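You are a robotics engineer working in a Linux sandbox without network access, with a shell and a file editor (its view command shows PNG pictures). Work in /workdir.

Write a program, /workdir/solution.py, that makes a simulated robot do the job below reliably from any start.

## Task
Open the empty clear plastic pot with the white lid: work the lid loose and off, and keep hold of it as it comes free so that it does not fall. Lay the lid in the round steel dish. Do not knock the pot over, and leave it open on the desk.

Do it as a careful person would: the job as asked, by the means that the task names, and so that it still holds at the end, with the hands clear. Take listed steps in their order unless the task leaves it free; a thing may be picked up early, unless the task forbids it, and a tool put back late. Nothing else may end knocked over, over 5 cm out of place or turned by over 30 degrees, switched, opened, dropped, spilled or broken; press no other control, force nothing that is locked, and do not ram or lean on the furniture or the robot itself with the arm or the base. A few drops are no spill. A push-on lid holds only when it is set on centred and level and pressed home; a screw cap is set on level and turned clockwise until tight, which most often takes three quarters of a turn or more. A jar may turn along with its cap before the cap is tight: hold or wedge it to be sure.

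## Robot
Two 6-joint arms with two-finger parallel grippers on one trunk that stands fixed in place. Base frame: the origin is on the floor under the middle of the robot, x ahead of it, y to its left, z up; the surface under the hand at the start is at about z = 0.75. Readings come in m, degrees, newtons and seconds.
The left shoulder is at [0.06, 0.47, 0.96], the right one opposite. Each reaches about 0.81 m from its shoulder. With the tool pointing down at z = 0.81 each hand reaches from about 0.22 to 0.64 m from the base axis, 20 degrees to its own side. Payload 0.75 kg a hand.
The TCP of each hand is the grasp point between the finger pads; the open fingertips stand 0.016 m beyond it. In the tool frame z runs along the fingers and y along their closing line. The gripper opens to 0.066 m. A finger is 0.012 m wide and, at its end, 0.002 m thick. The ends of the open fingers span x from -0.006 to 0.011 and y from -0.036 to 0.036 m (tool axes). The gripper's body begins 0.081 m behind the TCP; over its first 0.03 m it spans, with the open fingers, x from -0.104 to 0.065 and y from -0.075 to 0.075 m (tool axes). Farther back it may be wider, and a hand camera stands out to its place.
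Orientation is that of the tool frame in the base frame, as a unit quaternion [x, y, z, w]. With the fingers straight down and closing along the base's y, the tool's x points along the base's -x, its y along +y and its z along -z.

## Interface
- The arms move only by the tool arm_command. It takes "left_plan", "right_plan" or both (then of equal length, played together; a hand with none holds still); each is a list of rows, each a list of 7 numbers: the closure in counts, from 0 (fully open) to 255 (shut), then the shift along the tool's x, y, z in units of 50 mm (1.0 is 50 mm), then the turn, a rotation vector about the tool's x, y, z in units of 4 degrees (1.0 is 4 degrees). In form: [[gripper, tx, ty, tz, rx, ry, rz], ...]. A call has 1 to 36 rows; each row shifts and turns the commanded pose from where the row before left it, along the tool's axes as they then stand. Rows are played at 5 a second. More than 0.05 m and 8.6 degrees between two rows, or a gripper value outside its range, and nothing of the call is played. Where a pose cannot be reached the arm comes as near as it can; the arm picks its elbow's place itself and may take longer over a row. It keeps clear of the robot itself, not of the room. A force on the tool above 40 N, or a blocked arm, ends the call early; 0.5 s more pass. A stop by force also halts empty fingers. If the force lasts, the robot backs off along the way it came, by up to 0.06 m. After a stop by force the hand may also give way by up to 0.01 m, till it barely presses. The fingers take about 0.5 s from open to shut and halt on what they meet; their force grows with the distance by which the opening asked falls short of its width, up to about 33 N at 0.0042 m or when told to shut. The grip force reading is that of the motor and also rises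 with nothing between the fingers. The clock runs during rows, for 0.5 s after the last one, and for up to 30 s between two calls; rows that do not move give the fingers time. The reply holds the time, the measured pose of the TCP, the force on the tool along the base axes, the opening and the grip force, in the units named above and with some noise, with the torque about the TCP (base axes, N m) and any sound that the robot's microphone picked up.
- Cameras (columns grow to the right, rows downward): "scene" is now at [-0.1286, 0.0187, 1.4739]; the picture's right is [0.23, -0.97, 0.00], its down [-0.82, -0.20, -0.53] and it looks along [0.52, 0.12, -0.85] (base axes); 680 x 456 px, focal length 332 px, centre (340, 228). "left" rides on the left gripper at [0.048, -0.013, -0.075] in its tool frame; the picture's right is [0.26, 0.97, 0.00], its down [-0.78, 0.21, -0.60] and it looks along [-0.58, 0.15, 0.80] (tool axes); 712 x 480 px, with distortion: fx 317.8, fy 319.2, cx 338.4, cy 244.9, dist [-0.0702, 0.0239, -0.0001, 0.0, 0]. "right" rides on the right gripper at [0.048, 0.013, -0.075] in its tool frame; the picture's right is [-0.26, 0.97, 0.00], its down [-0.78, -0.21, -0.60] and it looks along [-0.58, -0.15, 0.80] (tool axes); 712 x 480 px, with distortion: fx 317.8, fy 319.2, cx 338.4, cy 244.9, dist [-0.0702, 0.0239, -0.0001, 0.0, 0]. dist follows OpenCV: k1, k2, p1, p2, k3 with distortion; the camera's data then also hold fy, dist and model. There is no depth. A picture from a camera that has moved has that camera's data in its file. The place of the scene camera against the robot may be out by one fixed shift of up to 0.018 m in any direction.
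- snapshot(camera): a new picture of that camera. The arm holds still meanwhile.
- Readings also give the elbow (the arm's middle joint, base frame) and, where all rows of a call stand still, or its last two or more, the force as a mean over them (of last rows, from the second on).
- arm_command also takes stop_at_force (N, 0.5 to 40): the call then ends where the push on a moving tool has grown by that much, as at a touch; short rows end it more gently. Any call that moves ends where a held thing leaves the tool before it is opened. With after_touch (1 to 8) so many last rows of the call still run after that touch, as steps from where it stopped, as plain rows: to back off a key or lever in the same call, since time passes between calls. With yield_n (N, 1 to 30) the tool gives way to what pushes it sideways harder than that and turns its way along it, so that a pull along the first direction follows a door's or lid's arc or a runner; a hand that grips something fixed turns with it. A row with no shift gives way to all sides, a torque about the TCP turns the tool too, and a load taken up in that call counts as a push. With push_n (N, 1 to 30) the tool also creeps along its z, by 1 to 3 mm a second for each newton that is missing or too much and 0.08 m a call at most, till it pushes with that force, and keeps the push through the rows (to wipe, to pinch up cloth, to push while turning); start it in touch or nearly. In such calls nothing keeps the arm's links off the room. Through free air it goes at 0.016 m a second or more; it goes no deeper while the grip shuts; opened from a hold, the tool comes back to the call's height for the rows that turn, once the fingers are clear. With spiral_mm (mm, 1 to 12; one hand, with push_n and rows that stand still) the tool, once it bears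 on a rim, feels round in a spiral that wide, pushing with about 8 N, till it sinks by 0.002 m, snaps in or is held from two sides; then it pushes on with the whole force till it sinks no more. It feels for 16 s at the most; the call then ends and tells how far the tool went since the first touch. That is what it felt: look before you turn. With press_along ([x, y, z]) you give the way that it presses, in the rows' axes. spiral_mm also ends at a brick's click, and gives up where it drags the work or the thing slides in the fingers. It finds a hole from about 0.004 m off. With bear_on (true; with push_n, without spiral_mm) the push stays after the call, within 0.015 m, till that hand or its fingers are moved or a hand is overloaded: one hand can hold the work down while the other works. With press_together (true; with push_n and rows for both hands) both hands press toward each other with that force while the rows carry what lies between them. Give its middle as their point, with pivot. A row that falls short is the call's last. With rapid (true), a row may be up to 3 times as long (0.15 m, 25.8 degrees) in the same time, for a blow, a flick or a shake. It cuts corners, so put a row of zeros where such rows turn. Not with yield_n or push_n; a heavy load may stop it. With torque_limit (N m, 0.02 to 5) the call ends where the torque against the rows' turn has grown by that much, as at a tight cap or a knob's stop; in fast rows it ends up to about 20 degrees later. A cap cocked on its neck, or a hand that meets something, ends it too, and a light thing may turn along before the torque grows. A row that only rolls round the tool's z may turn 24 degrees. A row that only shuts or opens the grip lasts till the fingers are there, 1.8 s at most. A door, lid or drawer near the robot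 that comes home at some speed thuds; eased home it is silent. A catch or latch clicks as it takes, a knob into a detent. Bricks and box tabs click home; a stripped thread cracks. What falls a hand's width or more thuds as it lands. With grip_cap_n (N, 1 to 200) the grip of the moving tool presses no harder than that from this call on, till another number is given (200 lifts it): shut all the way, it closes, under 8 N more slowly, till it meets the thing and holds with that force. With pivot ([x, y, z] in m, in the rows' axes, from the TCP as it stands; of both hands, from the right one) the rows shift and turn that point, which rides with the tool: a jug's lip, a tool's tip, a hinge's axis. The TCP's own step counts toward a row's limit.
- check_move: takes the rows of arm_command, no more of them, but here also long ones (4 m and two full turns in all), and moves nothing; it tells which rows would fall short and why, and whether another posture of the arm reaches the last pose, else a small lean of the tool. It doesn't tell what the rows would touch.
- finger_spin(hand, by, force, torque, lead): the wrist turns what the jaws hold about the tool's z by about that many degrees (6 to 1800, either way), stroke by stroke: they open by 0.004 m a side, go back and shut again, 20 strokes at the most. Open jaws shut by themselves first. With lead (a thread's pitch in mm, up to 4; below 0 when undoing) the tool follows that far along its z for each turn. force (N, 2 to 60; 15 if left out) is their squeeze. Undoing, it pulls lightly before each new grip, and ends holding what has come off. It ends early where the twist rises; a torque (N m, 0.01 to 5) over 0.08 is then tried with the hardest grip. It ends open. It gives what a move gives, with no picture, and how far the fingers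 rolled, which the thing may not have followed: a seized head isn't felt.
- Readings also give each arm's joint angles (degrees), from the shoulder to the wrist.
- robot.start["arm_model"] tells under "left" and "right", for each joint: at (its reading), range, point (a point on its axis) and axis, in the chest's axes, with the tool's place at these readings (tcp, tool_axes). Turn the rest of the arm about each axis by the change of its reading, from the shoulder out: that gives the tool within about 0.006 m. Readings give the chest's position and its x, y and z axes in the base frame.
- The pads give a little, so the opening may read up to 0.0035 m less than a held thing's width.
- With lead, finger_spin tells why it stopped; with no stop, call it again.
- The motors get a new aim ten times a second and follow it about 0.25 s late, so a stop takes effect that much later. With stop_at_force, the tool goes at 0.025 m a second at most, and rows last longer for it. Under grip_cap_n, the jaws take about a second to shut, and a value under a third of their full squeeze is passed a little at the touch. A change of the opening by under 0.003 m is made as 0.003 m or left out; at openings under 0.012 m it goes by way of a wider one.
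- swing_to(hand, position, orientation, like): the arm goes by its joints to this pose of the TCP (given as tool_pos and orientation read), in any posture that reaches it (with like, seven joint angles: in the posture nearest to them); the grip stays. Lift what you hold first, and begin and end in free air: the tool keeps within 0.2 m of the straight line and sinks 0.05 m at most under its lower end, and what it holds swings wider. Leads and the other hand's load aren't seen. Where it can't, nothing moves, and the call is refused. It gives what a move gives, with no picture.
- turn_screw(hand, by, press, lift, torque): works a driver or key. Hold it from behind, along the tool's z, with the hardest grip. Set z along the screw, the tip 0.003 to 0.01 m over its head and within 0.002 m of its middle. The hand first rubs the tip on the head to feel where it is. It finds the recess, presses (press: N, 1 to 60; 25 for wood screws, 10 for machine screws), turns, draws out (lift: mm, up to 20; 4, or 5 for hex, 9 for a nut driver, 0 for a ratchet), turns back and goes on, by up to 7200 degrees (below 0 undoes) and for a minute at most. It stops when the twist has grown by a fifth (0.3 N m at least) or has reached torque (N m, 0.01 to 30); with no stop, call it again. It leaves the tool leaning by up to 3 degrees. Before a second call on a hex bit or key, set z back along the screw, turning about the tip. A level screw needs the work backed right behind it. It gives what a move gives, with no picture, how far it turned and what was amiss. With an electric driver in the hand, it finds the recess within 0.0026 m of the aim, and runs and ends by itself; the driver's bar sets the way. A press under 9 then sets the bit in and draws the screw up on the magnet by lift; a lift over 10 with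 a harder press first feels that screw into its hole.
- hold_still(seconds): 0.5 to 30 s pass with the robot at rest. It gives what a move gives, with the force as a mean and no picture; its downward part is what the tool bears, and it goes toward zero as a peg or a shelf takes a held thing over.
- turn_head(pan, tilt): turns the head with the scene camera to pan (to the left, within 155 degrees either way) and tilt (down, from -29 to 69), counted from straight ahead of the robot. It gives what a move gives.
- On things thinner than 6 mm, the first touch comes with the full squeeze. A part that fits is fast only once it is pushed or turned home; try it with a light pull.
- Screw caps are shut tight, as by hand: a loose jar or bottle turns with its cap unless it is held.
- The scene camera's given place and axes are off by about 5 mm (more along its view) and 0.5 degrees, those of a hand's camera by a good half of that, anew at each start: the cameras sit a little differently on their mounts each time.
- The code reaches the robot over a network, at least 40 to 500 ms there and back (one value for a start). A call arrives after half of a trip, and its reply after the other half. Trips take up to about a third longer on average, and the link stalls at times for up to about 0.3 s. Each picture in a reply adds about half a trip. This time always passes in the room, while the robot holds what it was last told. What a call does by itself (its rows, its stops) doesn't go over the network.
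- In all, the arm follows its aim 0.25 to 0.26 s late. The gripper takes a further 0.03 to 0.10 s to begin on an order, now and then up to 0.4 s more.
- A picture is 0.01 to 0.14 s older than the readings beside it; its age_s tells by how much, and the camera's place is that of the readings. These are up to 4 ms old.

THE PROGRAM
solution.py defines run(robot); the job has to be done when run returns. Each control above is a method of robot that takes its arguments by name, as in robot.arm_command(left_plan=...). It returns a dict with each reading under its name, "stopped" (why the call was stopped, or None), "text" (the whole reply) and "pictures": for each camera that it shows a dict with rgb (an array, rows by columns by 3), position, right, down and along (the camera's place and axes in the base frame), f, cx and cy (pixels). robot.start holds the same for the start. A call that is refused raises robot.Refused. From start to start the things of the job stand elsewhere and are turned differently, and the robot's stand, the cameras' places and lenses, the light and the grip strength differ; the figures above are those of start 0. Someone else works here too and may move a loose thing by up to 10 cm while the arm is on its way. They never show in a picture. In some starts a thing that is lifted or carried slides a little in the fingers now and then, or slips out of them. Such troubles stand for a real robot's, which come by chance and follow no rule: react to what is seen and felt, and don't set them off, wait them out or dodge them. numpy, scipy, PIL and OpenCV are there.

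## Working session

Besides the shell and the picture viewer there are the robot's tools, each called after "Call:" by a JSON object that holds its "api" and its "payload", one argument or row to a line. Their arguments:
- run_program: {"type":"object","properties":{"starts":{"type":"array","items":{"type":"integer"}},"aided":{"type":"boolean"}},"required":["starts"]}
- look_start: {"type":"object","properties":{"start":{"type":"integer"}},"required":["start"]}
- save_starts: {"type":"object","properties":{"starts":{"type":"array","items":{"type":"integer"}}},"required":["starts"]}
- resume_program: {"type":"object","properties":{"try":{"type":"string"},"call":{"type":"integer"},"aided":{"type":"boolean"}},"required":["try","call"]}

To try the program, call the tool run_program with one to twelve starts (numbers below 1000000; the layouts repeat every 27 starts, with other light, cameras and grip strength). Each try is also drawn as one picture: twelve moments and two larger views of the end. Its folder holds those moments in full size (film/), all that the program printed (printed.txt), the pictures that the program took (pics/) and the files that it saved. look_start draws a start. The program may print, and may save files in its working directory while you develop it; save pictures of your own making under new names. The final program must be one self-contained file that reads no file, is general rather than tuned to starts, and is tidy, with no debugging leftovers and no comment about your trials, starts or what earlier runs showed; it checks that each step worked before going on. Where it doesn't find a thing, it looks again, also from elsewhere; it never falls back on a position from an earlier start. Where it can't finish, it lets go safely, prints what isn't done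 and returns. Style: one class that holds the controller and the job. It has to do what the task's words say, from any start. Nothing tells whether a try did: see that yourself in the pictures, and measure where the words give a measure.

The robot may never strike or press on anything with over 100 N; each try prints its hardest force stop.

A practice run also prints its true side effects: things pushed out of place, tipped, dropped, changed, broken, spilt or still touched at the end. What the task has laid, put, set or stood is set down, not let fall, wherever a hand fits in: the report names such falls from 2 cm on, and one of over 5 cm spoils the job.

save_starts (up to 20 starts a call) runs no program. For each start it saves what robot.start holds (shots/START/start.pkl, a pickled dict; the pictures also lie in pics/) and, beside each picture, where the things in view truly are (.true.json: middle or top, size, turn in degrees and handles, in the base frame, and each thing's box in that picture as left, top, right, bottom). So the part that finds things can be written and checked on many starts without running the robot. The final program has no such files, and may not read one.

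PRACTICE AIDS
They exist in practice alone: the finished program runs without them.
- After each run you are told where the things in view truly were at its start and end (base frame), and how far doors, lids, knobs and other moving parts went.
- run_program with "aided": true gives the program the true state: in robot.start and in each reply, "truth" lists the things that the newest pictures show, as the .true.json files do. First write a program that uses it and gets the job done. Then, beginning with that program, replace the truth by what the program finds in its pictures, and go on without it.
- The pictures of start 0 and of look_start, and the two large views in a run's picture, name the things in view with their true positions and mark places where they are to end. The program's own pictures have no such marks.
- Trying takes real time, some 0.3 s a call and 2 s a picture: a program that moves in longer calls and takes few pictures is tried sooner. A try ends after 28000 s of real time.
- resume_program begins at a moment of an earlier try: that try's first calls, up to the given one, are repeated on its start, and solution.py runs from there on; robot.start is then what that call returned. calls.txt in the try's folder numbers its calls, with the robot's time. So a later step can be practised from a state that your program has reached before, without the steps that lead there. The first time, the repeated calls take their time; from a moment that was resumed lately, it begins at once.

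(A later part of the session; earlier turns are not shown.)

View /workdir/runs/026_start63868/film.png

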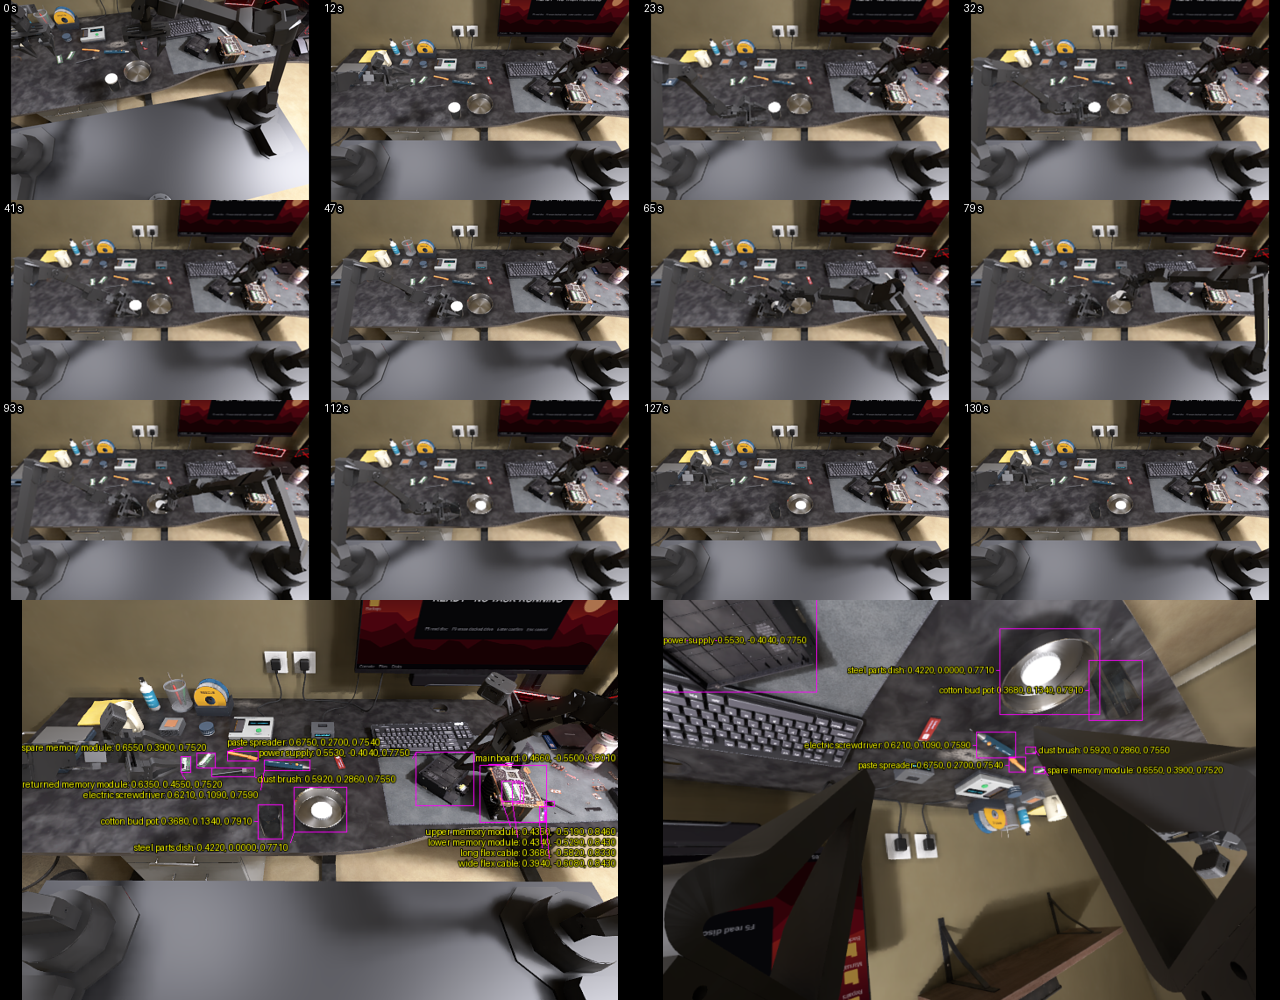

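Call:
{"api": "run_program", "payload": {
  "starts": [450802,710338,636222,984354,385387,308898,941226,811712,735364,656557,109214,220613]
}}

```text
start 450802: the program ran to its end; ended at 112 s after 62 calls; force stops 0; side effects: none; picture: runs/027_start450802/film.png
truly, at the start (base frame, m): cotton bud pot middle [0.451, 0.032, 0.791], turned 80.0 degrees; dish top [0.407, -0.172, 0.764], turned 91.0 degrees; bud pot lid middle [0.451, 0.032, 0.831], turned 80.0 degrees; steel parts dish middle [0.407, -0.172, 0.771], turned 91.0 degrees; dust brush middle [0.592, 0.186, 0.755], turned -79.0 degrees; unscrew key middle [0.619, -0.003, 0.77], slid to -0.0 (shut 0.0, open 0.002); tighten key middle [0.615, -0.024, 0.77], slid to -0.0 (shut 0.0, open 0.002); electric screwdriver middle [0.621, 0.009, 0.759], turned -99.0 degrees; screwdriver bit middle [0.607, -0.077, 0.759], turned to 0.0 degrees (shut 0.0, open 360.0); red solid state drive middle [0.65, -0.165, 0.753], turned 104.0 degrees; paste spreader middle [0.675, 0.17, 0.754], turned -106.0 degrees
truly, at the end (base frame, m): cotton bud pot middle [0.455, 0.028, 0.791], turned 80.0 degrees; dish top [0.407, -0.172, 0.764], turned 91.0 degrees; bud pot lid middle [0.403, -0.173, 0.768], turned 82.0 degrees; steel parts dish middle [0.407, -0.172, 0.771], turned 91.0 degrees; returned memory module middle [0.635, 0.355, 0.752], turned -76.0 degrees; dust brush middle [0.592, 0.186, 0.755], turned -79.0 degrees; spare memory module middle [0.655, 0.29, 0.752], turned -109.0 degrees; upper memory module middle [0.435, -0.619, 0.846], turned -95.0 degrees; paste spreader middle [0.675, 0.17, 0.754], turned -106.0 degrees; power supply middle [0.553, -0.504, 0.775], turned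 -137.0 degrees; lower memory module middle [0.434, -0.629, 0.843], turned -95.0 degrees; control key middle [0.685, -0.316, 0.77], slid to -0.0 (shut 0.0, open 0.003); menu key middle [0.687, -0.34, 0.77], slid to -0.0 (shut 0.0, open 0.003); red solid state drive middle [0.65, -0.165, 0.753], turned 104.0 degrees; alt key middle [0.688, -0.364, 0.77], slid to -0.0 (shut 0.0, open 0.003); mainboard middle [0.466, -0.65, 0.801], turned -95.0 degrees
truly, parts that move: unscrew key slides from 0 (shut) to 2 (open) mm: -0 at the start, -0 to -0 on the way, -0 at the end; tighten key slides from 0 (shut) to 2 (open) mm: -0 at the start, -0 to -0 on the way, -0 at the end; screwdriver bit turns from 0 (shut) to 360 (open) degrees: 0 at the start, 0 to 0 on the way, 0 at the end; short flex cable turns from -60 (shut) to 60 (open) degrees: -0 at the start, -0 to -0 on the way, -0 at the end; aerial lead turns from -60 (shut) to 60 (open) degrees: -0.1 at the start, -0.1 to -0.1 on the way, -0.1 at the end; upper front memory clip turns from 0 (shut) to 10 (open) degrees: 0 at the start, 0 to 0 on the way, 0 at the end; lower front memory clip turns from 0 (shut) to 10 (open) degrees: 0 at the start, 0 to 0 on the way, 0 at the end; brass cooler screw turns from 0 (shut) to 1080 (open) degrees: 0 at the start, 0 to 0 on the way, 0 at the end
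Done: the lid lies in the dish and the pot stands open.

start 710338: the program ran to its end; ended at 99 s after 63 calls; force stops 0; side effects: none; picture: runs/027_start710338/film.png
truly, at the start (base frame, m): cotton bud pot middle [0.513, 0.147, 0.791], turned 6.0 degrees; dish top [0.464, -0.033, 0.764], turned -34.0 degrees; steel parts dish middle [0.464, -0.033, 0.771], turned -34.0 degrees; bud pot lid middle [0.513, 0.147, 0.831], turned 6.0 degrees; screwdriver bit middle [0.657, -0.027, 0.759], turned to 0.0 degrees (shut 0.0, open 360.0); tighten key middle [0.665, 0.026, 0.77], slid to -0.0 (shut 0.0, open 0.002); dust brush middle [0.642, 0.236, 0.755], turned -79.0 degrees; unscrew key middle [0.669, 0.047, 0.77], slid to -0.0 (shut 0.0, open 0.002); electric screwdriver middle [0.671, 0.059, 0.759], turned -99.0 degrees; red solid state drive middle [0.7, -0.115, 0.753], turned 104.0 degrees
truly, at the end (base frame, m): cotton bud pot middle [0.518, 0.147, 0.791], turned 5.0 degrees; dish top [0.464, -0.033, 0.764], turned -34.0 degrees; dust brush middle [0.642, 0.236, 0.755], turned -79.0 degrees; upper memory module middle [0.485, -0.569, 0.846], turned -95.0 degrees; returned memory module middle [0.685, 0.405, 0.752], turned -76.0 degrees; lower memory module middle [0.484, -0.579, 0.843], turned -95.0 degrees; spare memory module middle [0.705, 0.34, 0.752], turned -109.0 degrees; bud pot lid middle [0.463, -0.038, 0.768], turned -20.0 degrees; power supply middle [0.603, -0.454, 0.775], turned -137.0 degrees; paste spreader middle [0.725, 0.22, 0.754], turned -106.0 degrees; steel parts dish middle [0.464, -0.033, 0.771], turned -34.0 degrees; mainboard middle [0.516, -0.6, 0.801], turned -95.0 degrees; electric screwdriver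 middle [0.671, 0.059, 0.759], turned -99.0 degrees; unscrew key middle [0.669, 0.047, 0.77], slid to -0.0 (shut 0.0, open 0.002)
truly, parts that move: screwdriver bit turns from 0 (shut) to 360 (open) degrees: 0 at the start, 0 to 0 on the way, 0 at the end; tighten key slides from 0 (shut) to 2 (open) mm: -0 at the start, -0 to -0 on the way, -0 at the end; unscrew key slides from 0 (shut) to 2 (open) mm: -0 at the start, -0 to -0 on the way, -0 at the end; aerial lead turns from -60 (shut) to 60 (open) degrees: -0.1 at the start, -0.1 to -0.1 on the way, -0.1 at the end; test key slides from 0 (shut) to 2 (open) mm: -0 at the start, -0 to -0 on the way, -0 at the end; short flex cable turns from -60 (shut) to 60 (open) degrees: -0 at the start, -0 to -0 on the way, -0 at the end; control key slides from 0 (shut) to 3 (open) mm: -0 at the start, -0 to -0 on the way, -0 at the end; shift key slides from 0 (shut) to 3 (open) mm: -0 at the start, -0 to -0 on the way, -0 at the end
Done: the lid lies in the dish and the pot stands open.

start 636222: the program ran to its end; ended at 103 s after 68 calls; force stops 0; side effects: none; picture: runs/027_start636222/film.png
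truly, at the start (base frame, m): cotton bud pot middle [0.409, 0.184, 0.791], turned -82.0 degrees; dish top [0.462, -0.087, 0.764], turned 59.0 degrees; bud pot lid middle [0.409, 0.184, 0.831], turned -82.0 degrees; steel parts dish middle [0.462, -0.087, 0.771], turned 59.0 degrees; dust brush middle [0.592, 0.236, 0.755], turned -79.0 degrees; returned memory module middle [0.635, 0.405, 0.752], turned -76.0 degrees; spare memory module middle [0.655, 0.34, 0.752], turned -109.0 degrees; screwdriver bit middle [0.607, -0.027, 0.759], turned to 0.0 degrees (shut 0.0, open 360.0); tighten key middle [0.615, 0.026, 0.77], slid to -0.0 (shut 0.0, open 0.002); paste spreader middle [0.675, 0.22, 0.754], turned -106.0 degrees; electric screwdriver middle [0.621, 0.059, 0.759], turned -99.0 degrees; red solid state drive middle [0.65, -0.115, 0.753], turned 104.0 degrees
truly, at the end (base frame, m): cotton bud pot middle [0.409, 0.179, 0.791], turned -83.0 degrees; dish top [0.462, -0.087, 0.764], turned 59.0 degrees; dust brush middle [0.592, 0.236, 0.755], turned -79.0 degrees; returned memory module middle [0.635, 0.405, 0.752], turned -76.0 degrees; spare memory module middle [0.655, 0.34, 0.752], turned -109.0 degrees; upper memory module middle [0.435, -0.569, 0.846], turned -95.0 degrees; lower memory module middle [0.434, -0.579, 0.843], turned -95.0 degrees; bud pot lid middle [0.46, -0.088, 0.768], turned -100.0 degrees; steel parts dish middle [0.462, -0.087, 0.771], turned 59.0 degrees; power supply middle [0.553, -0.454, 0.775], turned -137.0 degrees; paste spreader middle [0.675, 0.22, 0.754], turned -106.0 degrees; long flex cable middle [0.368, -0.632, 0.833], turned to 0.1 degrees (shut -60.0, open 60.0); mainboard middle [0.466, -0.6, 0.801], turned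 -95.0 degrees; wide flex cable middle [0.394, -0.658, 0.843], turned to 0.0 degrees (shut -60.0, open 60.0); electric screwdriver middle [0.621, 0.059, 0.759], turned -99.0 degrees; unscrew key middle [0.619, 0.047, 0.77], slid to -0.0 (shut 0.0, open 0.002)
truly, parts that move: screwdriver bit turns from 0 (shut) to 360 (open) degrees: 0 at the start, 0 to 0 on the way, 0 at the end; tighten key slides from 0 (shut) to 2 (open) mm: -0 at the start, -0 to -0 on the way, -0 at the end; short flex cable turns from -60 (shut) to 60 (open) degrees: -0 at the start, -0 to -0 on the way, -0 at the end; aerial lead turns from -60 (shut) to 60 (open) degrees: -0.1 at the start, -0.1 to -0.1 on the way, -0.1 at the end; upper front memory clip turns from 0 (shut) to 10 (open) degrees: 0 at the start, 0 to 0 on the way, 0 at the end; lower front memory clip turns from 0 (shut) to 10 (open) degrees: 0 at the start, 0 to 0 on the way, 0 at the end; brass cooler screw turns from 0 (shut) to 1080 (open) degrees: 0 at the start, 0 to 0 on the way, 0 at the end; unscrew key slides from 0 (shut) to 2 (open) mm: -0 at the start, -0 to -0 on the way, -0 at the end
Done: the lid lies in the dish and the pot stands open.

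start 984354: the program ran to its end; ended at 111 s after 66 calls; force stops 0; side effects: none; picture: runs/027_start984354/film.png
truly, at the start (base frame, m): cotton bud pot middle [0.416, 0.133, 0.791], turned -1.0 degrees; dish top [0.409, -0.114, 0.764], turned 90.0 degrees; steel parts dish middle [0.409, -0.114, 0.771], turned 90.0 degrees; bud pot lid middle [0.416, 0.133, 0.831], turned -1.0 degrees; screwdriver bit middle [0.657, -0.077, 0.759], turned to 0.0 degrees (shut 0.0, open 360.0); tighten key middle [0.665, -0.024, 0.77], slid to -0.0 (shut 0.0, open 0.002); unscrew key middle [0.669, -0.003, 0.77], slid to -0.0 (shut 0.0, open 0.002); electric screwdriver middle [0.671, 0.009, 0.759], turned -99.0 degrees; red solid state drive middle [0.7, -0.165, 0.753], turned 104.0 degrees
truly, at the end (base frame, m): cotton bud pot middle [0.421, 0.131, 0.791], turned -1.0 degrees; dish top [0.409, -0.114, 0.764], turned 90.0 degrees; bud pot lid middle [0.405, -0.113, 0.768], turned -18.0 degrees; steel parts dish middle [0.409, -0.114, 0.771], turned 90.0 degrees; returned memory module middle [0.685, 0.355, 0.752], turned -76.0 degrees; dust brush middle [0.642, 0.186, 0.755], turned -79.0 degrees; spare memory module middle [0.705, 0.29, 0.752], turned -109.0 degrees; upper memory module middle [0.485, -0.619, 0.846], turned -95.0 degrees; lower memory module middle [0.484, -0.629, 0.843], turned -95.0 degrees; paste spreader middle [0.725, 0.17, 0.754], turned -106.0 degrees; power supply middle [0.603, -0.504, 0.775], turned -137.0 degrees; long flex cable middle [0.418, -0.682, 0.833], turned to 0.1 degrees (shut -60.0, open 60.0); mainboard middle [0.516, -0.65, 0.801], turned -95.0 degrees
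truly, parts that move: screwdriver bit turns from 0 (shut) to 360 (open) degrees: 0 at the start, 0 to 0 on the way, 0 at the end; tighten key slides from 0 (shut) to 2 (open) mm: -0 at the start, -0 to -0 on the way, -0 at the end; unscrew key slides from 0 (shut) to 2 (open) mm: -0 at the start, -0 to -0 on the way, -0 at the end; long flex cable turns from -60 (shut) to 60 (open) degrees: 0.1 at the start, 0.1 to 0.1 on the way, 0.1 at the end; test key slides from 0 (shut) to 2 (open) mm: -0 at the start, -0 to -0 on the way, -0 at the end; control key slides from 0 (shut) to 3 (open) mm: -0 at the start, -0 to -0 on the way, -0 at the end; menu key slides from 0 (shut) to 3 (open) mm: -0 at the start, -0 to -0 on the way, -0 at the end; shift key slides from 0 (shut) to 3 (open) mm: -0 at the start, -0 to -0 on the way, -0 at the end
Done: the lid lies in the dish and the pot stands open.

start 385387: the program ran to its end; ended at 98 s after 63 calls; force stops 0; side effects: none; picture: runs/027_start385387/film.png
truly, at the start (base frame, m): cotton bud pot middle [0.433, 0.197, 0.791], turned -150.0 degrees; dish top [0.37, -0.103, 0.764], turned 85.0 degrees; bud pot lid middle [0.433, 0.197, 0.831], turned -150.0 degrees; steel parts dish middle [0.37, -0.103, 0.771], turned 85.0 degrees; dust brush middle [0.592, 0.236, 0.755], turned -79.0 degrees; unscrew key middle [0.619, 0.047, 0.77], slid to -0.0 (shut 0.0, open 0.002); electric screwdriver middle [0.621, 0.059, 0.759], turned -99.0 degrees; tighten key middle [0.615, 0.026, 0.77], slid to -0.0 (shut 0.0, open 0.002); paste spreader middle [0.675, 0.22, 0.754], turned -106.0 degrees; spare memory module middle [0.655, 0.34, 0.752], turned -109.0 degrees; returned memory module middle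 [0.635, 0.405, 0.752], turned -76.0 degrees; screwdriver bit middle [0.607, -0.027, 0.759], turned to 0.0 degrees (shut 0.0, open 360.0)
truly, at the end (base frame, m): cotton bud pot middle [0.438, 0.195, 0.791], turned -151.0 degrees; dish top [0.37, -0.103, 0.764], turned 85.0 degrees; dust brush middle [0.592, 0.236, 0.755], turned -79.0 degrees; returned memory module middle [0.635, 0.405, 0.752], turned -76.0 degrees; spare memory module middle [0.655, 0.34, 0.752], turned -109.0 degrees; bud pot lid middle [0.374, -0.114, 0.768], turned -166.0 degrees; upper memory module middle [0.435, -0.569, 0.846], turned -95.0 degrees; steel parts dish middle [0.37, -0.103, 0.771], turned 85.0 degrees; lower memory module middle [0.434, -0.579, 0.843], turned -95.0 degrees; paste spreader middle [0.675, 0.22, 0.754], turned -106.0 degrees; power supply middle [0.553, -0.454, 0.775], turned -137.0 degrees; long flex cable middle [0.368, -0.632, 0.833], turned to 0.1 degrees (shut -60.0, open 60.0); mainboard middle [0.466, -0.6, 0.801], turned -95.0 degrees; electric screwdriver middle [0.621, 0.059, 0.759], turned -99.0 degrees; unscrew key middle [0.619, 0.047, 0.77], slid to -0.0 (shut 0.0, open 0.002); wide flex cable middle [0.394, -0.658, 0.843], turned to 0.0 degrees (shut -60.0, open 60.0)
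truly, parts that move: unscrew key slides from 0 (shut) to 2 (open) mm: -0 at the start, -0 to -0 on the way, -0 at the end; tighten key slides from 0 (shut) to 2 (open) mm: -0 at the start, -0 to -0 on the way, -0 at the end; screwdriver bit turns from 0 (shut) to 360 (open) degrees: 0 at the start, 0 to 0 on the way, 0 at the end; menu key slides from 0 (shut) to 3 (open) mm: -0 at the start, -0 to -0 on the way, -0 at the end; control key slides from 0 (shut) to 3 (open) mm: -0 at the start, -0 to -0 on the way, -0 at the end; test key slides from 0 (shut) to 2 (open) mm: -0 at the start, -0 to -0 on the way, -0 at the end; long flex cable turns from -60 (shut) to 60 (open) degrees: 0.1 at the start, 0.1 to 0.1 on the way, 0.1 at the end; shift key slides from 0 (shut) to 3 (open) mm: -0 at the start, -0 to -0 on the way, -0 at the end
Done: the lid lies in the dish and the pot stands open.

start 308898: the program ran to its end; ended at 117 s after 65 calls; force stops 0; side effects: none; picture: runs/027_start308898/film.png
truly, at the start (base frame, m): cotton bud pot middle [0.503, 0.105, 0.791], turned -50.0 degrees; dish top [0.478, -0.137, 0.764], turned -61.0 degrees; steel parts dish middle [0.478, -0.137, 0.771], turned -61.0 degrees; bud pot lid middle [0.503, 0.105, 0.831], turned -50.0 degrees; red solid state drive middle [0.65, -0.115, 0.753], turned 104.0 degrees; tighten key middle [0.615, 0.026, 0.77], slid to -0.0 (shut 0.0, open 0.002); short flex cable middle [0.421, -0.528, 0.84], turned to -0.0 degrees (shut -60.0, open 60.0); control key middle [0.685, -0.266, 0.77], slid to -0.0 (shut 0.0, open 0.003); aerial lead middle [0.406, -0.53, 0.83], turned to -0.1 degrees (shut -60.0, open 60.0); power supply middle [0.553, -0.454, 0.775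], turned -137.0 degrees; menu key middle [0.687, -0.29, 0.77], slid to -0.0 (shut 0.0, open 0.003); unscrew key middle [0.619, 0.047, 0.77], slid to -0.0 (shut 0.0, open 0.002); alt key middle [0.688, -0.314, 0.77], slid to -0.0 (shut 0.0, open 0.003); shift key middle [0.705, -0.275, 0.771], slid to -0.0 (shut 0.0, open 0.003); electric screwdriver middle [0.621, 0.059, 0.759], turned -99.0 degrees; z key middle [0.706, -0.305, 0.771], slid to -0.0 (shut 0.0, open 0.003)
truly, at the end (base frame, m): cotton bud pot middle [0.503, 0.102, 0.791], turned -50.0 degrees; dish top [0.478, -0.137, 0.764], turned -61.0 degrees; dust brush middle [0.592, 0.236, 0.755], turned -79.0 degrees; returned memory module middle [0.635, 0.405, 0.752], turned -76.0 degrees; spare memory module middle [0.655, 0.34, 0.752], turned -109.0 degrees; bud pot lid middle [0.482, -0.138, 0.768], turned -73.0 degrees; upper memory module middle [0.435, -0.569, 0.846], turned -95.0 degrees; steel parts dish middle [0.478, -0.137, 0.771], turned -61.0 degrees; lower memory module middle [0.434, -0.579, 0.843], turned -95.0 degrees; paste spreader middle [0.675, 0.22, 0.754], turned -106.0 degrees; power supply middle [0.553, -0.454, 0.775], turned -137.0 degrees; long flex cable middle [0.368, -0.632, 0.833], turned to 0.1 degrees (shut -60.0, open 60.0); mainboard middle [0.466, -0.6, 0.801], turned -95.0 degrees; wide flex cable middle [0.394, -0.658, 0.843], turned to 0.0 degrees (shut -60.0, open 60.0); electric screwdriver middle [0.621, 0.059, 0.759], turned -99.0 degrees; unscrew key middle [0.619, 0.047, 0.77], slid to -0.0 (shut 0.0, open 0.002)
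truly, parts that move: tighten key slides from 0 (shut) to 2 (open) mm: -0 at the start, -0 to -0 on the way, -0 at the end; short flex cable turns from -60 (shut) to 60 (open) degrees: -0 at the start, -0 to -0 on the way, -0 at the end; control key slides from 0 (shut) to 3 (open) mm: -0 at the start, -0 to -0 on the way, -0 at the end; aerial lead turns from -60 (shut) to 60 (open) degrees: -0.1 at the start, -0.1 to -0.1 on the way, -0.1 at the end; menu key slides from 0 (shut) to 3 (open) mm: -0 at the start, -0 to -0 on the way, -0 at the end; unscrew key slides from 0 (shut) to 2 (open) mm: -0 at the start, -0 to -0 on the way, -0 at the end; alt key slides from 0 (shut) to 3 (open) mm: -0 at the start, -0 to -0 on the way, -0 at the end; shift key slides from 0 (shut) to 3 (open) mm: -0 at the start, -0 to -0 on the way, -0 at the end
Done: the lid lies in the dish and the pot stands open.

start 941226: the program ran to its end; ended at 120 s after 66 calls; force stops 0; side effects: none; picture: runs/027_start941226/film.png
truly, at the start (base frame, m): cotton bud pot middle [0.545, 0.143, 0.791], turned 61.0 degrees; dish top [0.529, -0.061, 0.764], turned -62.0 degrees; steel parts dish middle [0.529, -0.061, 0.771], turned -62.0 degrees; bud pot lid middle [0.545, 0.143, 0.831], turned 61.0 degrees; screwdriver bit middle [0.657, -0.027, 0.759], turned to 0.0 degrees (shut 0.0, open 360.0); tighten key middle [0.665, 0.026, 0.77], slid to -0.0 (shut 0.0, open 0.002); unscrew key middle [0.669, 0.047, 0.77], slid to -0.0 (shut 0.0, open 0.002); red solid state drive middle [0.7, -0.115, 0.753], turned 104.0 degrees; electric screwdriver middle [0.671, 0.059, 0.759], turned -99.0 degrees
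truly, at the end (base frame, m): cotton bud pot middle [0.548, 0.142, 0.791], turned 61.0 degrees; dish top [0.529, -0.061, 0.764], turned -62.0 degrees; dust brush middle [0.642, 0.236, 0.755], turned -79.0 degrees; upper memory module middle [0.485, -0.569, 0.846], turned -95.0 degrees; returned memory module middle [0.685, 0.405, 0.752], turned -76.0 degrees; lower memory module middle [0.484, -0.579, 0.843], turned -95.0 degrees; spare memory module middle [0.705, 0.34, 0.752], turned -109.0 degrees; long flex cable middle [0.418, -0.632, 0.833], turned to 0.1 degrees (shut -60.0, open 60.0); bud pot lid middle [0.527, -0.065, 0.768], turned 34.0 degrees; power supply middle [0.603, -0.454, 0.775], turned -137.0 degrees; paste spreader middle [0.725, 0.22, 0.754], turned -106.0 degrees; steel parts dish middle [0.529, -0.061, 0.771], turned -62.0 degrees; mainboard middle [0.516, -0.6, 0.801], turned -95.0 degrees; wide flex cable middle [0.444, -0.658, 0.843], turned to 0.0 degrees (shut -60.0, open 60.0); electric screwdriver middle [0.671, 0.059, 0.759], turned -99.0 degrees; unscrew key middle [0.669, 0.047, 0.77], slid to -0.0 (shut 0.0, open 0.002)
truly, parts that move: screwdriver bit turns from 0 (shut) to 360 (open) degrees: 0 at the start, 0 to 0 on the way, 0 at the end; tighten key slides from 0 (shut) to 2 (open) mm: -0 at the start, -0 to -0 on the way, -0 at the end; unscrew key slides from 0 (shut) to 2 (open) mm: -0 at the start, -0 to -0 on the way, -0 at the end; short flex cable turns from -60 (shut) to 60 (open) degrees: -0 at the start, -0 to -0 on the way, -0 at the end; aerial lead turns from -60 (shut) to 60 (open) degrees: -0.1 at the start, -0.1 to -0.1 on the way, -0.1 at the end; long flex cable turns from -60 (shut) to 60 (open) degrees: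 0.1 at the start, 0.1 to 0.1 on the way, 0.1 at the end; wide flex cable turns from -60 (shut) to 60 (open) degrees: 0 at the start, 0 to 0 on the way, 0 at the end; test key slides from 0 (shut) to 2 (open) mm: -0 at the start, -0 to -0 on the way, -0 at the end
Done: the lid lies in the dish and the pot stands open.

start 811712: the program ran to its end; ended at 112 s after 60 calls; force stops 0; side effects: none; picture: runs/027_start811712/film.png
truly, at the start (base frame, m): cotton bud pot middle [0.489, -0.015, 0.791], turned 144.0 degrees; dish top [0.484, -0.164, 0.764], turned 13.0 degrees; bud pot lid middle [0.489, -0.015, 0.831], turned 144.0 degrees; steel parts dish middle [0.484, -0.164, 0.771], turned 13.0 degrees; dust brush middle [0.592, 0.186, 0.755], turned -79.0 degrees; unscrew key middle [0.619, -0.003, 0.77], slid to -0.0 (shut 0.0, open 0.002); tighten key middle [0.615, -0.024, 0.77], slid to -0.0 (shut 0.0, open 0.002); electric screwdriver middle [0.621, 0.009, 0.759], turned -99.0 degrees; screwdriver bit middle [0.607, -0.077, 0.759], turned to 0.0 degrees (shut 0.0, open 360.0); paste spreader middle [0.675, 0.17, 0.754], turned -106.0 degrees; spare memory module middle [0.655, 0.29, 0.752], turned -109.0 degrees; red solid state drive middle [0.65, -0.165, 0.753], turned 104.0 degrees
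truly, at the end (base frame, m): cotton bud pot middle [0.492, -0.018, 0.791], turned 144.0 degrees; dish top [0.484, -0.164, 0.764], turned 13.0 degrees; bud pot lid middle [0.483, -0.166, 0.768], turned 144.0 degrees; returned memory module middle [0.635, 0.355, 0.752], turned -76.0 degrees; steel parts dish middle [0.484, -0.164, 0.771], turned 13.0 degrees; dust brush middle [0.592, 0.186, 0.755], turned -79.0 degrees; spare memory module middle [0.655, 0.29, 0.752], turned -109.0 degrees; upper memory module middle [0.435, -0.619, 0.846], turned -95.0 degrees; lower memory module middle [0.434, -0.629, 0.843], turned -95.0 degrees; power supply middle [0.553, -0.504, 0.775], turned -137.0 degrees; paste spreader middle [0.675, 0.17, 0.754], turned -106.0 degrees; control key middle [0.685, -0.316, 0.77], slid to -0.0 (shut 0.0, open 0.003); menu key middle [0.687, -0.34, 0.77], slid to -0.0 (shut 0.0, open 0.003); red solid state drive middle [0.65, -0.165, 0.753], turned 104.0 degrees; alt key middle [0.688, -0.364, 0.77], slid to -0.0 (shut 0.0, open 0.003); mainboard middle [0.466, -0.65, 0.801], turned -95.0 degrees
truly, parts that move: unscrew key slides from 0 (shut) to 2 (open) mm: -0 at the start, -0 to -0 on the way, -0 at the end; tighten key slides from 0 (shut) to 2 (open) mm: -0 at the start, -0 to -0 on the way, -0 at the end; screwdriver bit turns from 0 (shut) to 360 (open) degrees: 0 at the start, 0 to 0 on the way, 0 at the end; control key slides from 0 (shut) to 3 (open) mm: -0 at the start, -0 to -0 on the way, -0 at the end; menu key slides from 0 (shut) to 3 (open) mm: -0 at the start, -0 to -0 on the way, -0 at the end; alt key slides from 0 (shut) to 3 (open) mm: -0 at the start, -0 to -0 on the way, -0 at the end; test key slides from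 0 (shut) to 2 (open) mm: -0 at the start, -0 to -0 on the way, -0 at the end; short flex cable turns from -60 (shut) to 60 (open) degrees: -0 at the start, -0 to -0 on the way, -0 at the end
Done: the lid lies in the dish and the pot stands open.

start 735364: the program ran to its end; ended at 134 s after 74 calls; force stops 0; side effects: none; picture: runs/027_start735364/film.png
truly, at the start (base frame, m): cotton bud pot middle [0.361, 0.209, 0.791], turned -48.0 degrees; dish top [0.373, -0.037, 0.764], turned 33.0 degrees; steel parts dish middle [0.373, -0.037, 0.771], turned 33.0 degrees; bud pot lid middle [0.361, 0.209, 0.831], turned -48.0 degrees; screwdriver bit middle [0.557, 0.023, 0.759], turned to 0.0 degrees (shut 0.0, open 360.0); tighten key middle [0.565, 0.076, 0.77], slid to -0.0 (shut 0.0, open 0.002); unscrew key middle [0.569, 0.097, 0.77], slid to -0.0 (shut 0.0, open 0.002); red solid state drive middle [0.6, -0.065, 0.753], turned 104.0 degrees; electric screwdriver middle [0.571, 0.109, 0.759], turned -99.0 degrees; dust brush middle [0.542, 0.286, 0.755], turned -79.0 degrees; control key middle [0.635, -0.216, 0.77], slid to -0.0 (shut 0.0, open 0.003); spare memory module middle [0.605, 0.39, 0.752], turned -109.0 degrees; returned memory module middle [0.585, 0.455, 0.752], turned -76.0 degrees; menu key middle [0.637, -0.24, 0.77], slid to -0.0 (shut 0.0, open 0.003); shift key middle [0.655, -0.224, 0.771], slid to -0.0 (shut 0.0, open 0.003); paste spreader middle [0.625, 0.27, 0.754], turned -106.0 degrees
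truly, at the end (base frame, m): cotton bud pot middle [0.367, 0.207, 0.791], turned -48.0 degrees; dish top [0.373, -0.037, 0.764], turned 33.0 degrees; dust brush middle [0.542, 0.286, 0.755], turned -79.0 degrees; upper memory module middle [0.385, -0.519, 0.846], turned -95.0 degrees; spare memory module middle [0.605, 0.39, 0.752], turned -109.0 degrees; returned memory module middle [0.585, 0.455, 0.752], turned -76.0 degrees; lower memory module middle [0.384, -0.529, 0.843], turned -95.0 degrees; paste spreader middle [0.625, 0.27, 0.754], turned -106.0 degrees; power supply middle [0.503, -0.404, 0.775], turned -137.0 degrees; mainboard middle [0.416, -0.55, 0.801], turned -95.0 degrees; electric screwdriver middle [0.571, 0.109, 0.759], turned -99.0 degrees; long flex cable middle [0.318, -0.582, 0.833], turned to 0.1 degrees (shut -60.0, open 60.0); unscrew key middle [0.569, 0.097, 0.77], slid to -0.0 (shut 0.0, open 0.002); wide flex cable middle [0.344, -0.608, 0.843], turned to 0.0 degrees (shut -60.0, open 60.0); tighten key middle [0.565, 0.076, 0.77], slid to -0.0 (shut 0.0, open 0.002); test key middle [0.723, 0.22, 0.786], slid to -0.0 (shut 0.0, open 0.002)
truly, parts that move: screwdriver bit turns from 0 (shut) to 360 (open) degrees: 0 at the start, 0 to 0 on the way, 0 at the end; tighten key slides from 0 (shut) to 2 (open) mm: -0 at the start, -0 to -0 on the way, -0 at the end; unscrew key slides from 0 (shut) to 2 (open) mm: -0 at the start, -0 to -0 on the way, -0 at the end; control key slides from 0 (shut) to 3 (open) mm: -0 at the start, -0 to -0 on the way, -0 at the end; menu key slides from 0 (shut) to 3 (open) mm: -0 at the start, -0 to -0 on the way, -0 at the end; shift key slides from 0 (shut) to 3 (open) mm: -0 at the start, -0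 to -0 on the way, -0 at the end; short flex cable turns from -60 (shut) to 60 (open) degrees: -0 at the start, -0 to -0 on the way, -0 at the end; alt key slides from 0 (shut) to 3 (open) mm: -0 at the start, -0 to -0 on the way, -0 at the end
Done: the lid lies in the dish and the pot stands open.

start 656557: the program ran to its end; ended at 107 s after 67 calls; force stops 0; side effects: none; picture: runs/027_start656557/film.png
truly, at the start (base frame, m): cotton bud pot middle [0.436, 0.052, 0.791], turned 55.0 degrees; dish top [0.458, -0.12, 0.764], turned -110.0 degrees; steel parts dish middle [0.458, -0.12, 0.771], turned -110.0 degrees; bud pot lid middle [0.436, 0.052, 0.831], turned 55.0 degrees; screwdriver bit middle [0.607, -0.027, 0.759], turned to 0.0 degrees (shut 0.0, open 360.0); tighten key middle [0.615, 0.026, 0.77], slid to -0.0 (shut 0.0, open 0.002); red solid state drive middle [0.65, -0.115, 0.753], turned 104.0 degrees; unscrew key middle [0.619, 0.047, 0.77], slid to -0.0 (shut 0.0, open 0.002); electric screwdriver middle [0.621, 0.059, 0.759], turned -99.0 degrees; short flex cable middle [0.421, -0.528, 0.84], turned to -0.0 degrees (shut -60.0, open 60.0); aerial lead middle [0.406, -0.53, 0.83], turned to -0.1 degrees (shut -60.0, open 60.0); control key middle [0.685, -0.266, 0.77], slid to -0.0 (shut 0.0, open 0.003); menu key middle [0.687, -0.29, 0.77], slid to -0.0 (shut 0.0, open 0.003); power supply middle [0.553, -0.454, 0.775], turned -137.0 degrees
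truly, at the end (base frame, m): cotton bud pot middle [0.44, 0.049, 0.791], turned 55.0 degrees; dish top [0.458, -0.12, 0.764], turned -110.0 degrees; dust brush middle [0.592, 0.236, 0.755], turned -79.0 degrees; returned memory module middle [0.635, 0.405, 0.752], turned -76.0 degrees; upper memory module middle [0.435, -0.569, 0.846], turned -95.0 degrees; bud pot lid middle [0.457, -0.12, 0.768], turned 55.0 degrees; spare memory module middle [0.655, 0.34, 0.752], turned -109.0 degrees; steel parts dish middle [0.458, -0.12, 0.771], turned -110.0 degrees; lower memory module middle [0.434, -0.579, 0.843], turned -95.0 degrees; power supply middle [0.553, -0.454, 0.775], turned -137.0 degrees; paste spreader middle [0.675, 0.22, 0.754], turned -106.0 degrees; mainboard middle [0.466, -0.6, 0.801], turned -95.0 degrees; wide flex cable middle [0.394, -0.658, 0.843], turned to 0.0 degrees (shut -60.0, open 60.0); electric screwdriver middle [0.621, 0.059, 0.759], turned -99.0 degrees; unscrew key middle [0.619, 0.047, 0.77], slid to -0.0 (shut 0.0, open 0.002); menu key middle [0.687, -0.29, 0.77], slid to -0.0 (shut 0.0, open 0.003)
truly, parts that move: screwdriver bit turns from 0 (shut) to 360 (open) degrees: 0 at the start, 0 to 0 on the way, 0 at the end; tighten key slides from 0 (shut) to 2 (open) mm: -0 at the start, -0 to -0 on the way, -0 at the end; unscrew key slides from 0 (shut) to 2 (open) mm: -0 at the start, -0 to -0 on the way, -0 at the end; short flex cable turns from -60 (shut) to 60 (open) degrees: -0 at the start, -0 to -0 on the way, -0 at the end; aerial lead turns from -60 (shut) to 60 (open) degrees: -0.1 at the start, -0.1 to -0.1 on the way, -0.1 at the end; control key slides from 0 (shut) to 3 (open) mm: -0 at the start, -0 to -0 on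 the way, -0 at the end; menu key slides from 0 (shut) to 3 (open) mm: -0 at the start, -0 to -0 on the way, -0 at the end; long flex cable turns from -60 (shut) to 60 (open) degrees: 0.1 at the start, 0.1 to 0.1 on the way, 0.1 at the end
Done: the lid lies in the dish and the pot stands open.

start 109214: the program ran to its end; ended at 116 s after 68 calls; force stops 0; side effects: none; picture: runs/027_start109214/film.png
truly, at the start (base frame, m): cotton bud pot middle [0.495, 0.091, 0.791], turned -91.0 degrees; dish top [0.394, -0.082, 0.764], turned 41.0 degrees; bud pot lid middle [0.495, 0.091, 0.831], turned -91.0 degrees; steel parts dish middle [0.394, -0.082, 0.771], turned 41.0 degrees; unscrew key middle [0.619, 0.097, 0.77], slid to -0.0 (shut 0.0, open 0.002); tighten key middle [0.615, 0.076, 0.77], slid to -0.0 (shut 0.0, open 0.002); dust brush middle [0.592, 0.286, 0.755], turned -79.0 degrees; electric screwdriver middle [0.621, 0.109, 0.759], turned -99.0 degrees; screwdriver bit middle [0.607, 0.023, 0.759], turned to 0.0 degrees (shut 0.0, open 360.0)
truly, at the end (base frame, m): cotton bud pot middle [0.497, 0.086, 0.791], turned -92.0 degrees; dish top [0.394, -0.082, 0.764], turned 41.0 degrees; upper memory module middle [0.435, -0.519, 0.846], turned -95.0 degrees; dust brush middle [0.592, 0.286, 0.755], turned -79.0 degrees; lower memory module middle [0.434, -0.529, 0.843], turned -95.0 degrees; spare memory module middle [0.655, 0.39, 0.752], turned -109.0 degrees; returned memory module middle [0.635, 0.455, 0.752], turned -76.0 degrees; power supply middle [0.553, -0.404, 0.775], turned -137.0 degrees; bud pot lid middle [0.391, -0.08, 0.768], turned -103.0 degrees; mainboard middle [0.466, -0.55, 0.801],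 turned -95.0 degrees; steel parts dish middle [0.394, -0.082, 0.771], turned 41.0 degrees; paste spreader middle [0.675, 0.27, 0.754], turned -106.0 degrees; electric screwdriver middle [0.621, 0.109, 0.759], turned -99.0 degrees; unscrew key middle [0.619, 0.097, 0.77], slid to -0.0 (shut 0.0, open 0.002); tighten key middle [0.615, 0.076, 0.77], slid to -0.0 (shut 0.0, open 0.002); alt key middle [0.688, -0.264, 0.77], slid to -0.0 (shut 0.0, open 0.003)
truly, parts that move: unscrew key slides from 0 (shut) to 2 (open) mm: -0 at the start, -0 to -0 on the way, -0 at the end; tighten key slides from 0 (shut) to 2 (open) mm: -0 at the start, -0 to -0 on the way, -0 at the end; screwdriver bit turns from 0 (shut) to 360 (open) degrees: 0 at the start, 0 to 0 on the way, 0 at the end; long flex cable turns from -60 (shut) to 60 (open) degrees: 0.1 at the start, 0.1 to 0.1 on the way, 0.1 at the end; wide flex cable turns from -60 (shut) to 60 (open) degrees: 0 at the start, 0 to 0 on the way, 0 at the end; alt key slides from 0 (shut) to 3 (open) mm: -0 at the start, -0 to -0 on the way, -0 at the end; menu key slides from 0 (shut) to 3 (open) mm: -0 at the start, -0 to -0 on the way, -0 at the end; space key slides from 0 (shut) to 3 (open) mm: -0 at the start, -0 to -0 on the way, -0 at the end
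Done: the lid lies in the dish and the pot stands open.

start 220613: the program ran to its end; ended at 124 s after 70 calls; force stops 0; side effects: none; picture: runs/027_start220613/film.png
truly, at the start (base frame, m): cotton bud pot middle [0.522, 0.036, 0.791], turned 164.0 degrees; dish top [0.439, -0.141, 0.764], turned 178.0 degrees; bud pot lid middle [0.522, 0.036, 0.831], turned 164.0 degrees; steel parts dish middle [0.439, -0.141, 0.771], turned 178.0 degrees; dust brush middle [0.592, 0.236, 0.755], turned -79.0 degrees; unscrew key middle [0.619, 0.047, 0.77], slid to -0.0 (shut 0.0, open 0.002); tighten key middle [0.615, 0.026, 0.77], slid to -0.0 (shut 0.0, open 0.002); electric screwdriver middle [0.621, 0.059, 0.759], turned -99.0 degrees; screwdriver bit middle [0.607, -0.027, 0.759], turned to 0.0 degrees (shut 0.0, open 360.0); paste spreader middle [0.675, 0.22, 0.754], turned -106.0 degrees
truly, at the end (base frame, m): cotton bud pot middle [0.523, 0.032, 0.791], turned 163.0 degrees; dish top [0.439, -0.141, 0.764], turned 178.0 degrees; dust brush middle [0.592, 0.236, 0.755], turned -79.0 degrees; bud pot lid middle [0.436, -0.149, 0.768], turned 139.0 degrees; returned memory module middle [0.635, 0.405, 0.752], turned -76.0 degrees; steel parts dish middle [0.439, -0.141, 0.771], turned 178.0 degrees; spare memory module middle [0.655, 0.34, 0.752], turned -109.0 degrees; upper memory module middle [0.435, -0.569, 0.846], turned -95.0 degrees; lower memory module middle [0.434, -0.579, 0.843], turned -95.0 degrees; power supply middle [0.553, -0.454, 0.775], turned -137.0 degrees; paste spreader middle [0.675, 0.22, 0.754], turned -106.0 degrees; mainboard middle [0.466, -0.6, 0.801], turned -95.0 degrees; electric screwdriver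 middle [0.621, 0.059, 0.759], turned -99.0 degrees; unscrew key middle [0.619, 0.047, 0.77], slid to -0.0 (shut 0.0, open 0.002); menu key middle [0.687, -0.29, 0.77], slid to -0.0 (shut 0.0, open 0.003); control key middle [0.685, -0.266, 0.77], slid to -0.0 (shut 0.0, open 0.003)
truly, parts that move: unscrew key slides from 0 (shut) to 2 (open) mm: -0 at the start, -0 to -0 on the way, -0 at the end; tighten key slides from 0 (shut) to 2 (open) mm: -0 at the start, -0 to -0 on the way, -0 at the end; screwdriver bit turns from 0 (shut) to 360 (open) degrees: 0 at the start, 0 to 0 on the way, 0 at the end; long flex cable turns from -60 (shut) to 60 (open) degrees: 0.1 at the start, 0.1 to 0.1 on the way, 0.1 at the end; menu key slides from 0 (shut) to 3 (open) mm: -0 at the start, -0 to -0 on the way, -0 at the end; control key slides from 0 (shut) to 3 (open) mm: -0 at the start, -0 to -0 on the way, -0 at the end; alt key slides from 0 (shut) to 3 (open) mm: -0 at the start, -0 to -0 on the way, -0 at the end; test key slides from 0 (shut) to 2 (open) mm: -0 at the start, -0 to -0 on the way, -0 at the end
Done: the lid lies in the dish and the pot stands open.
```

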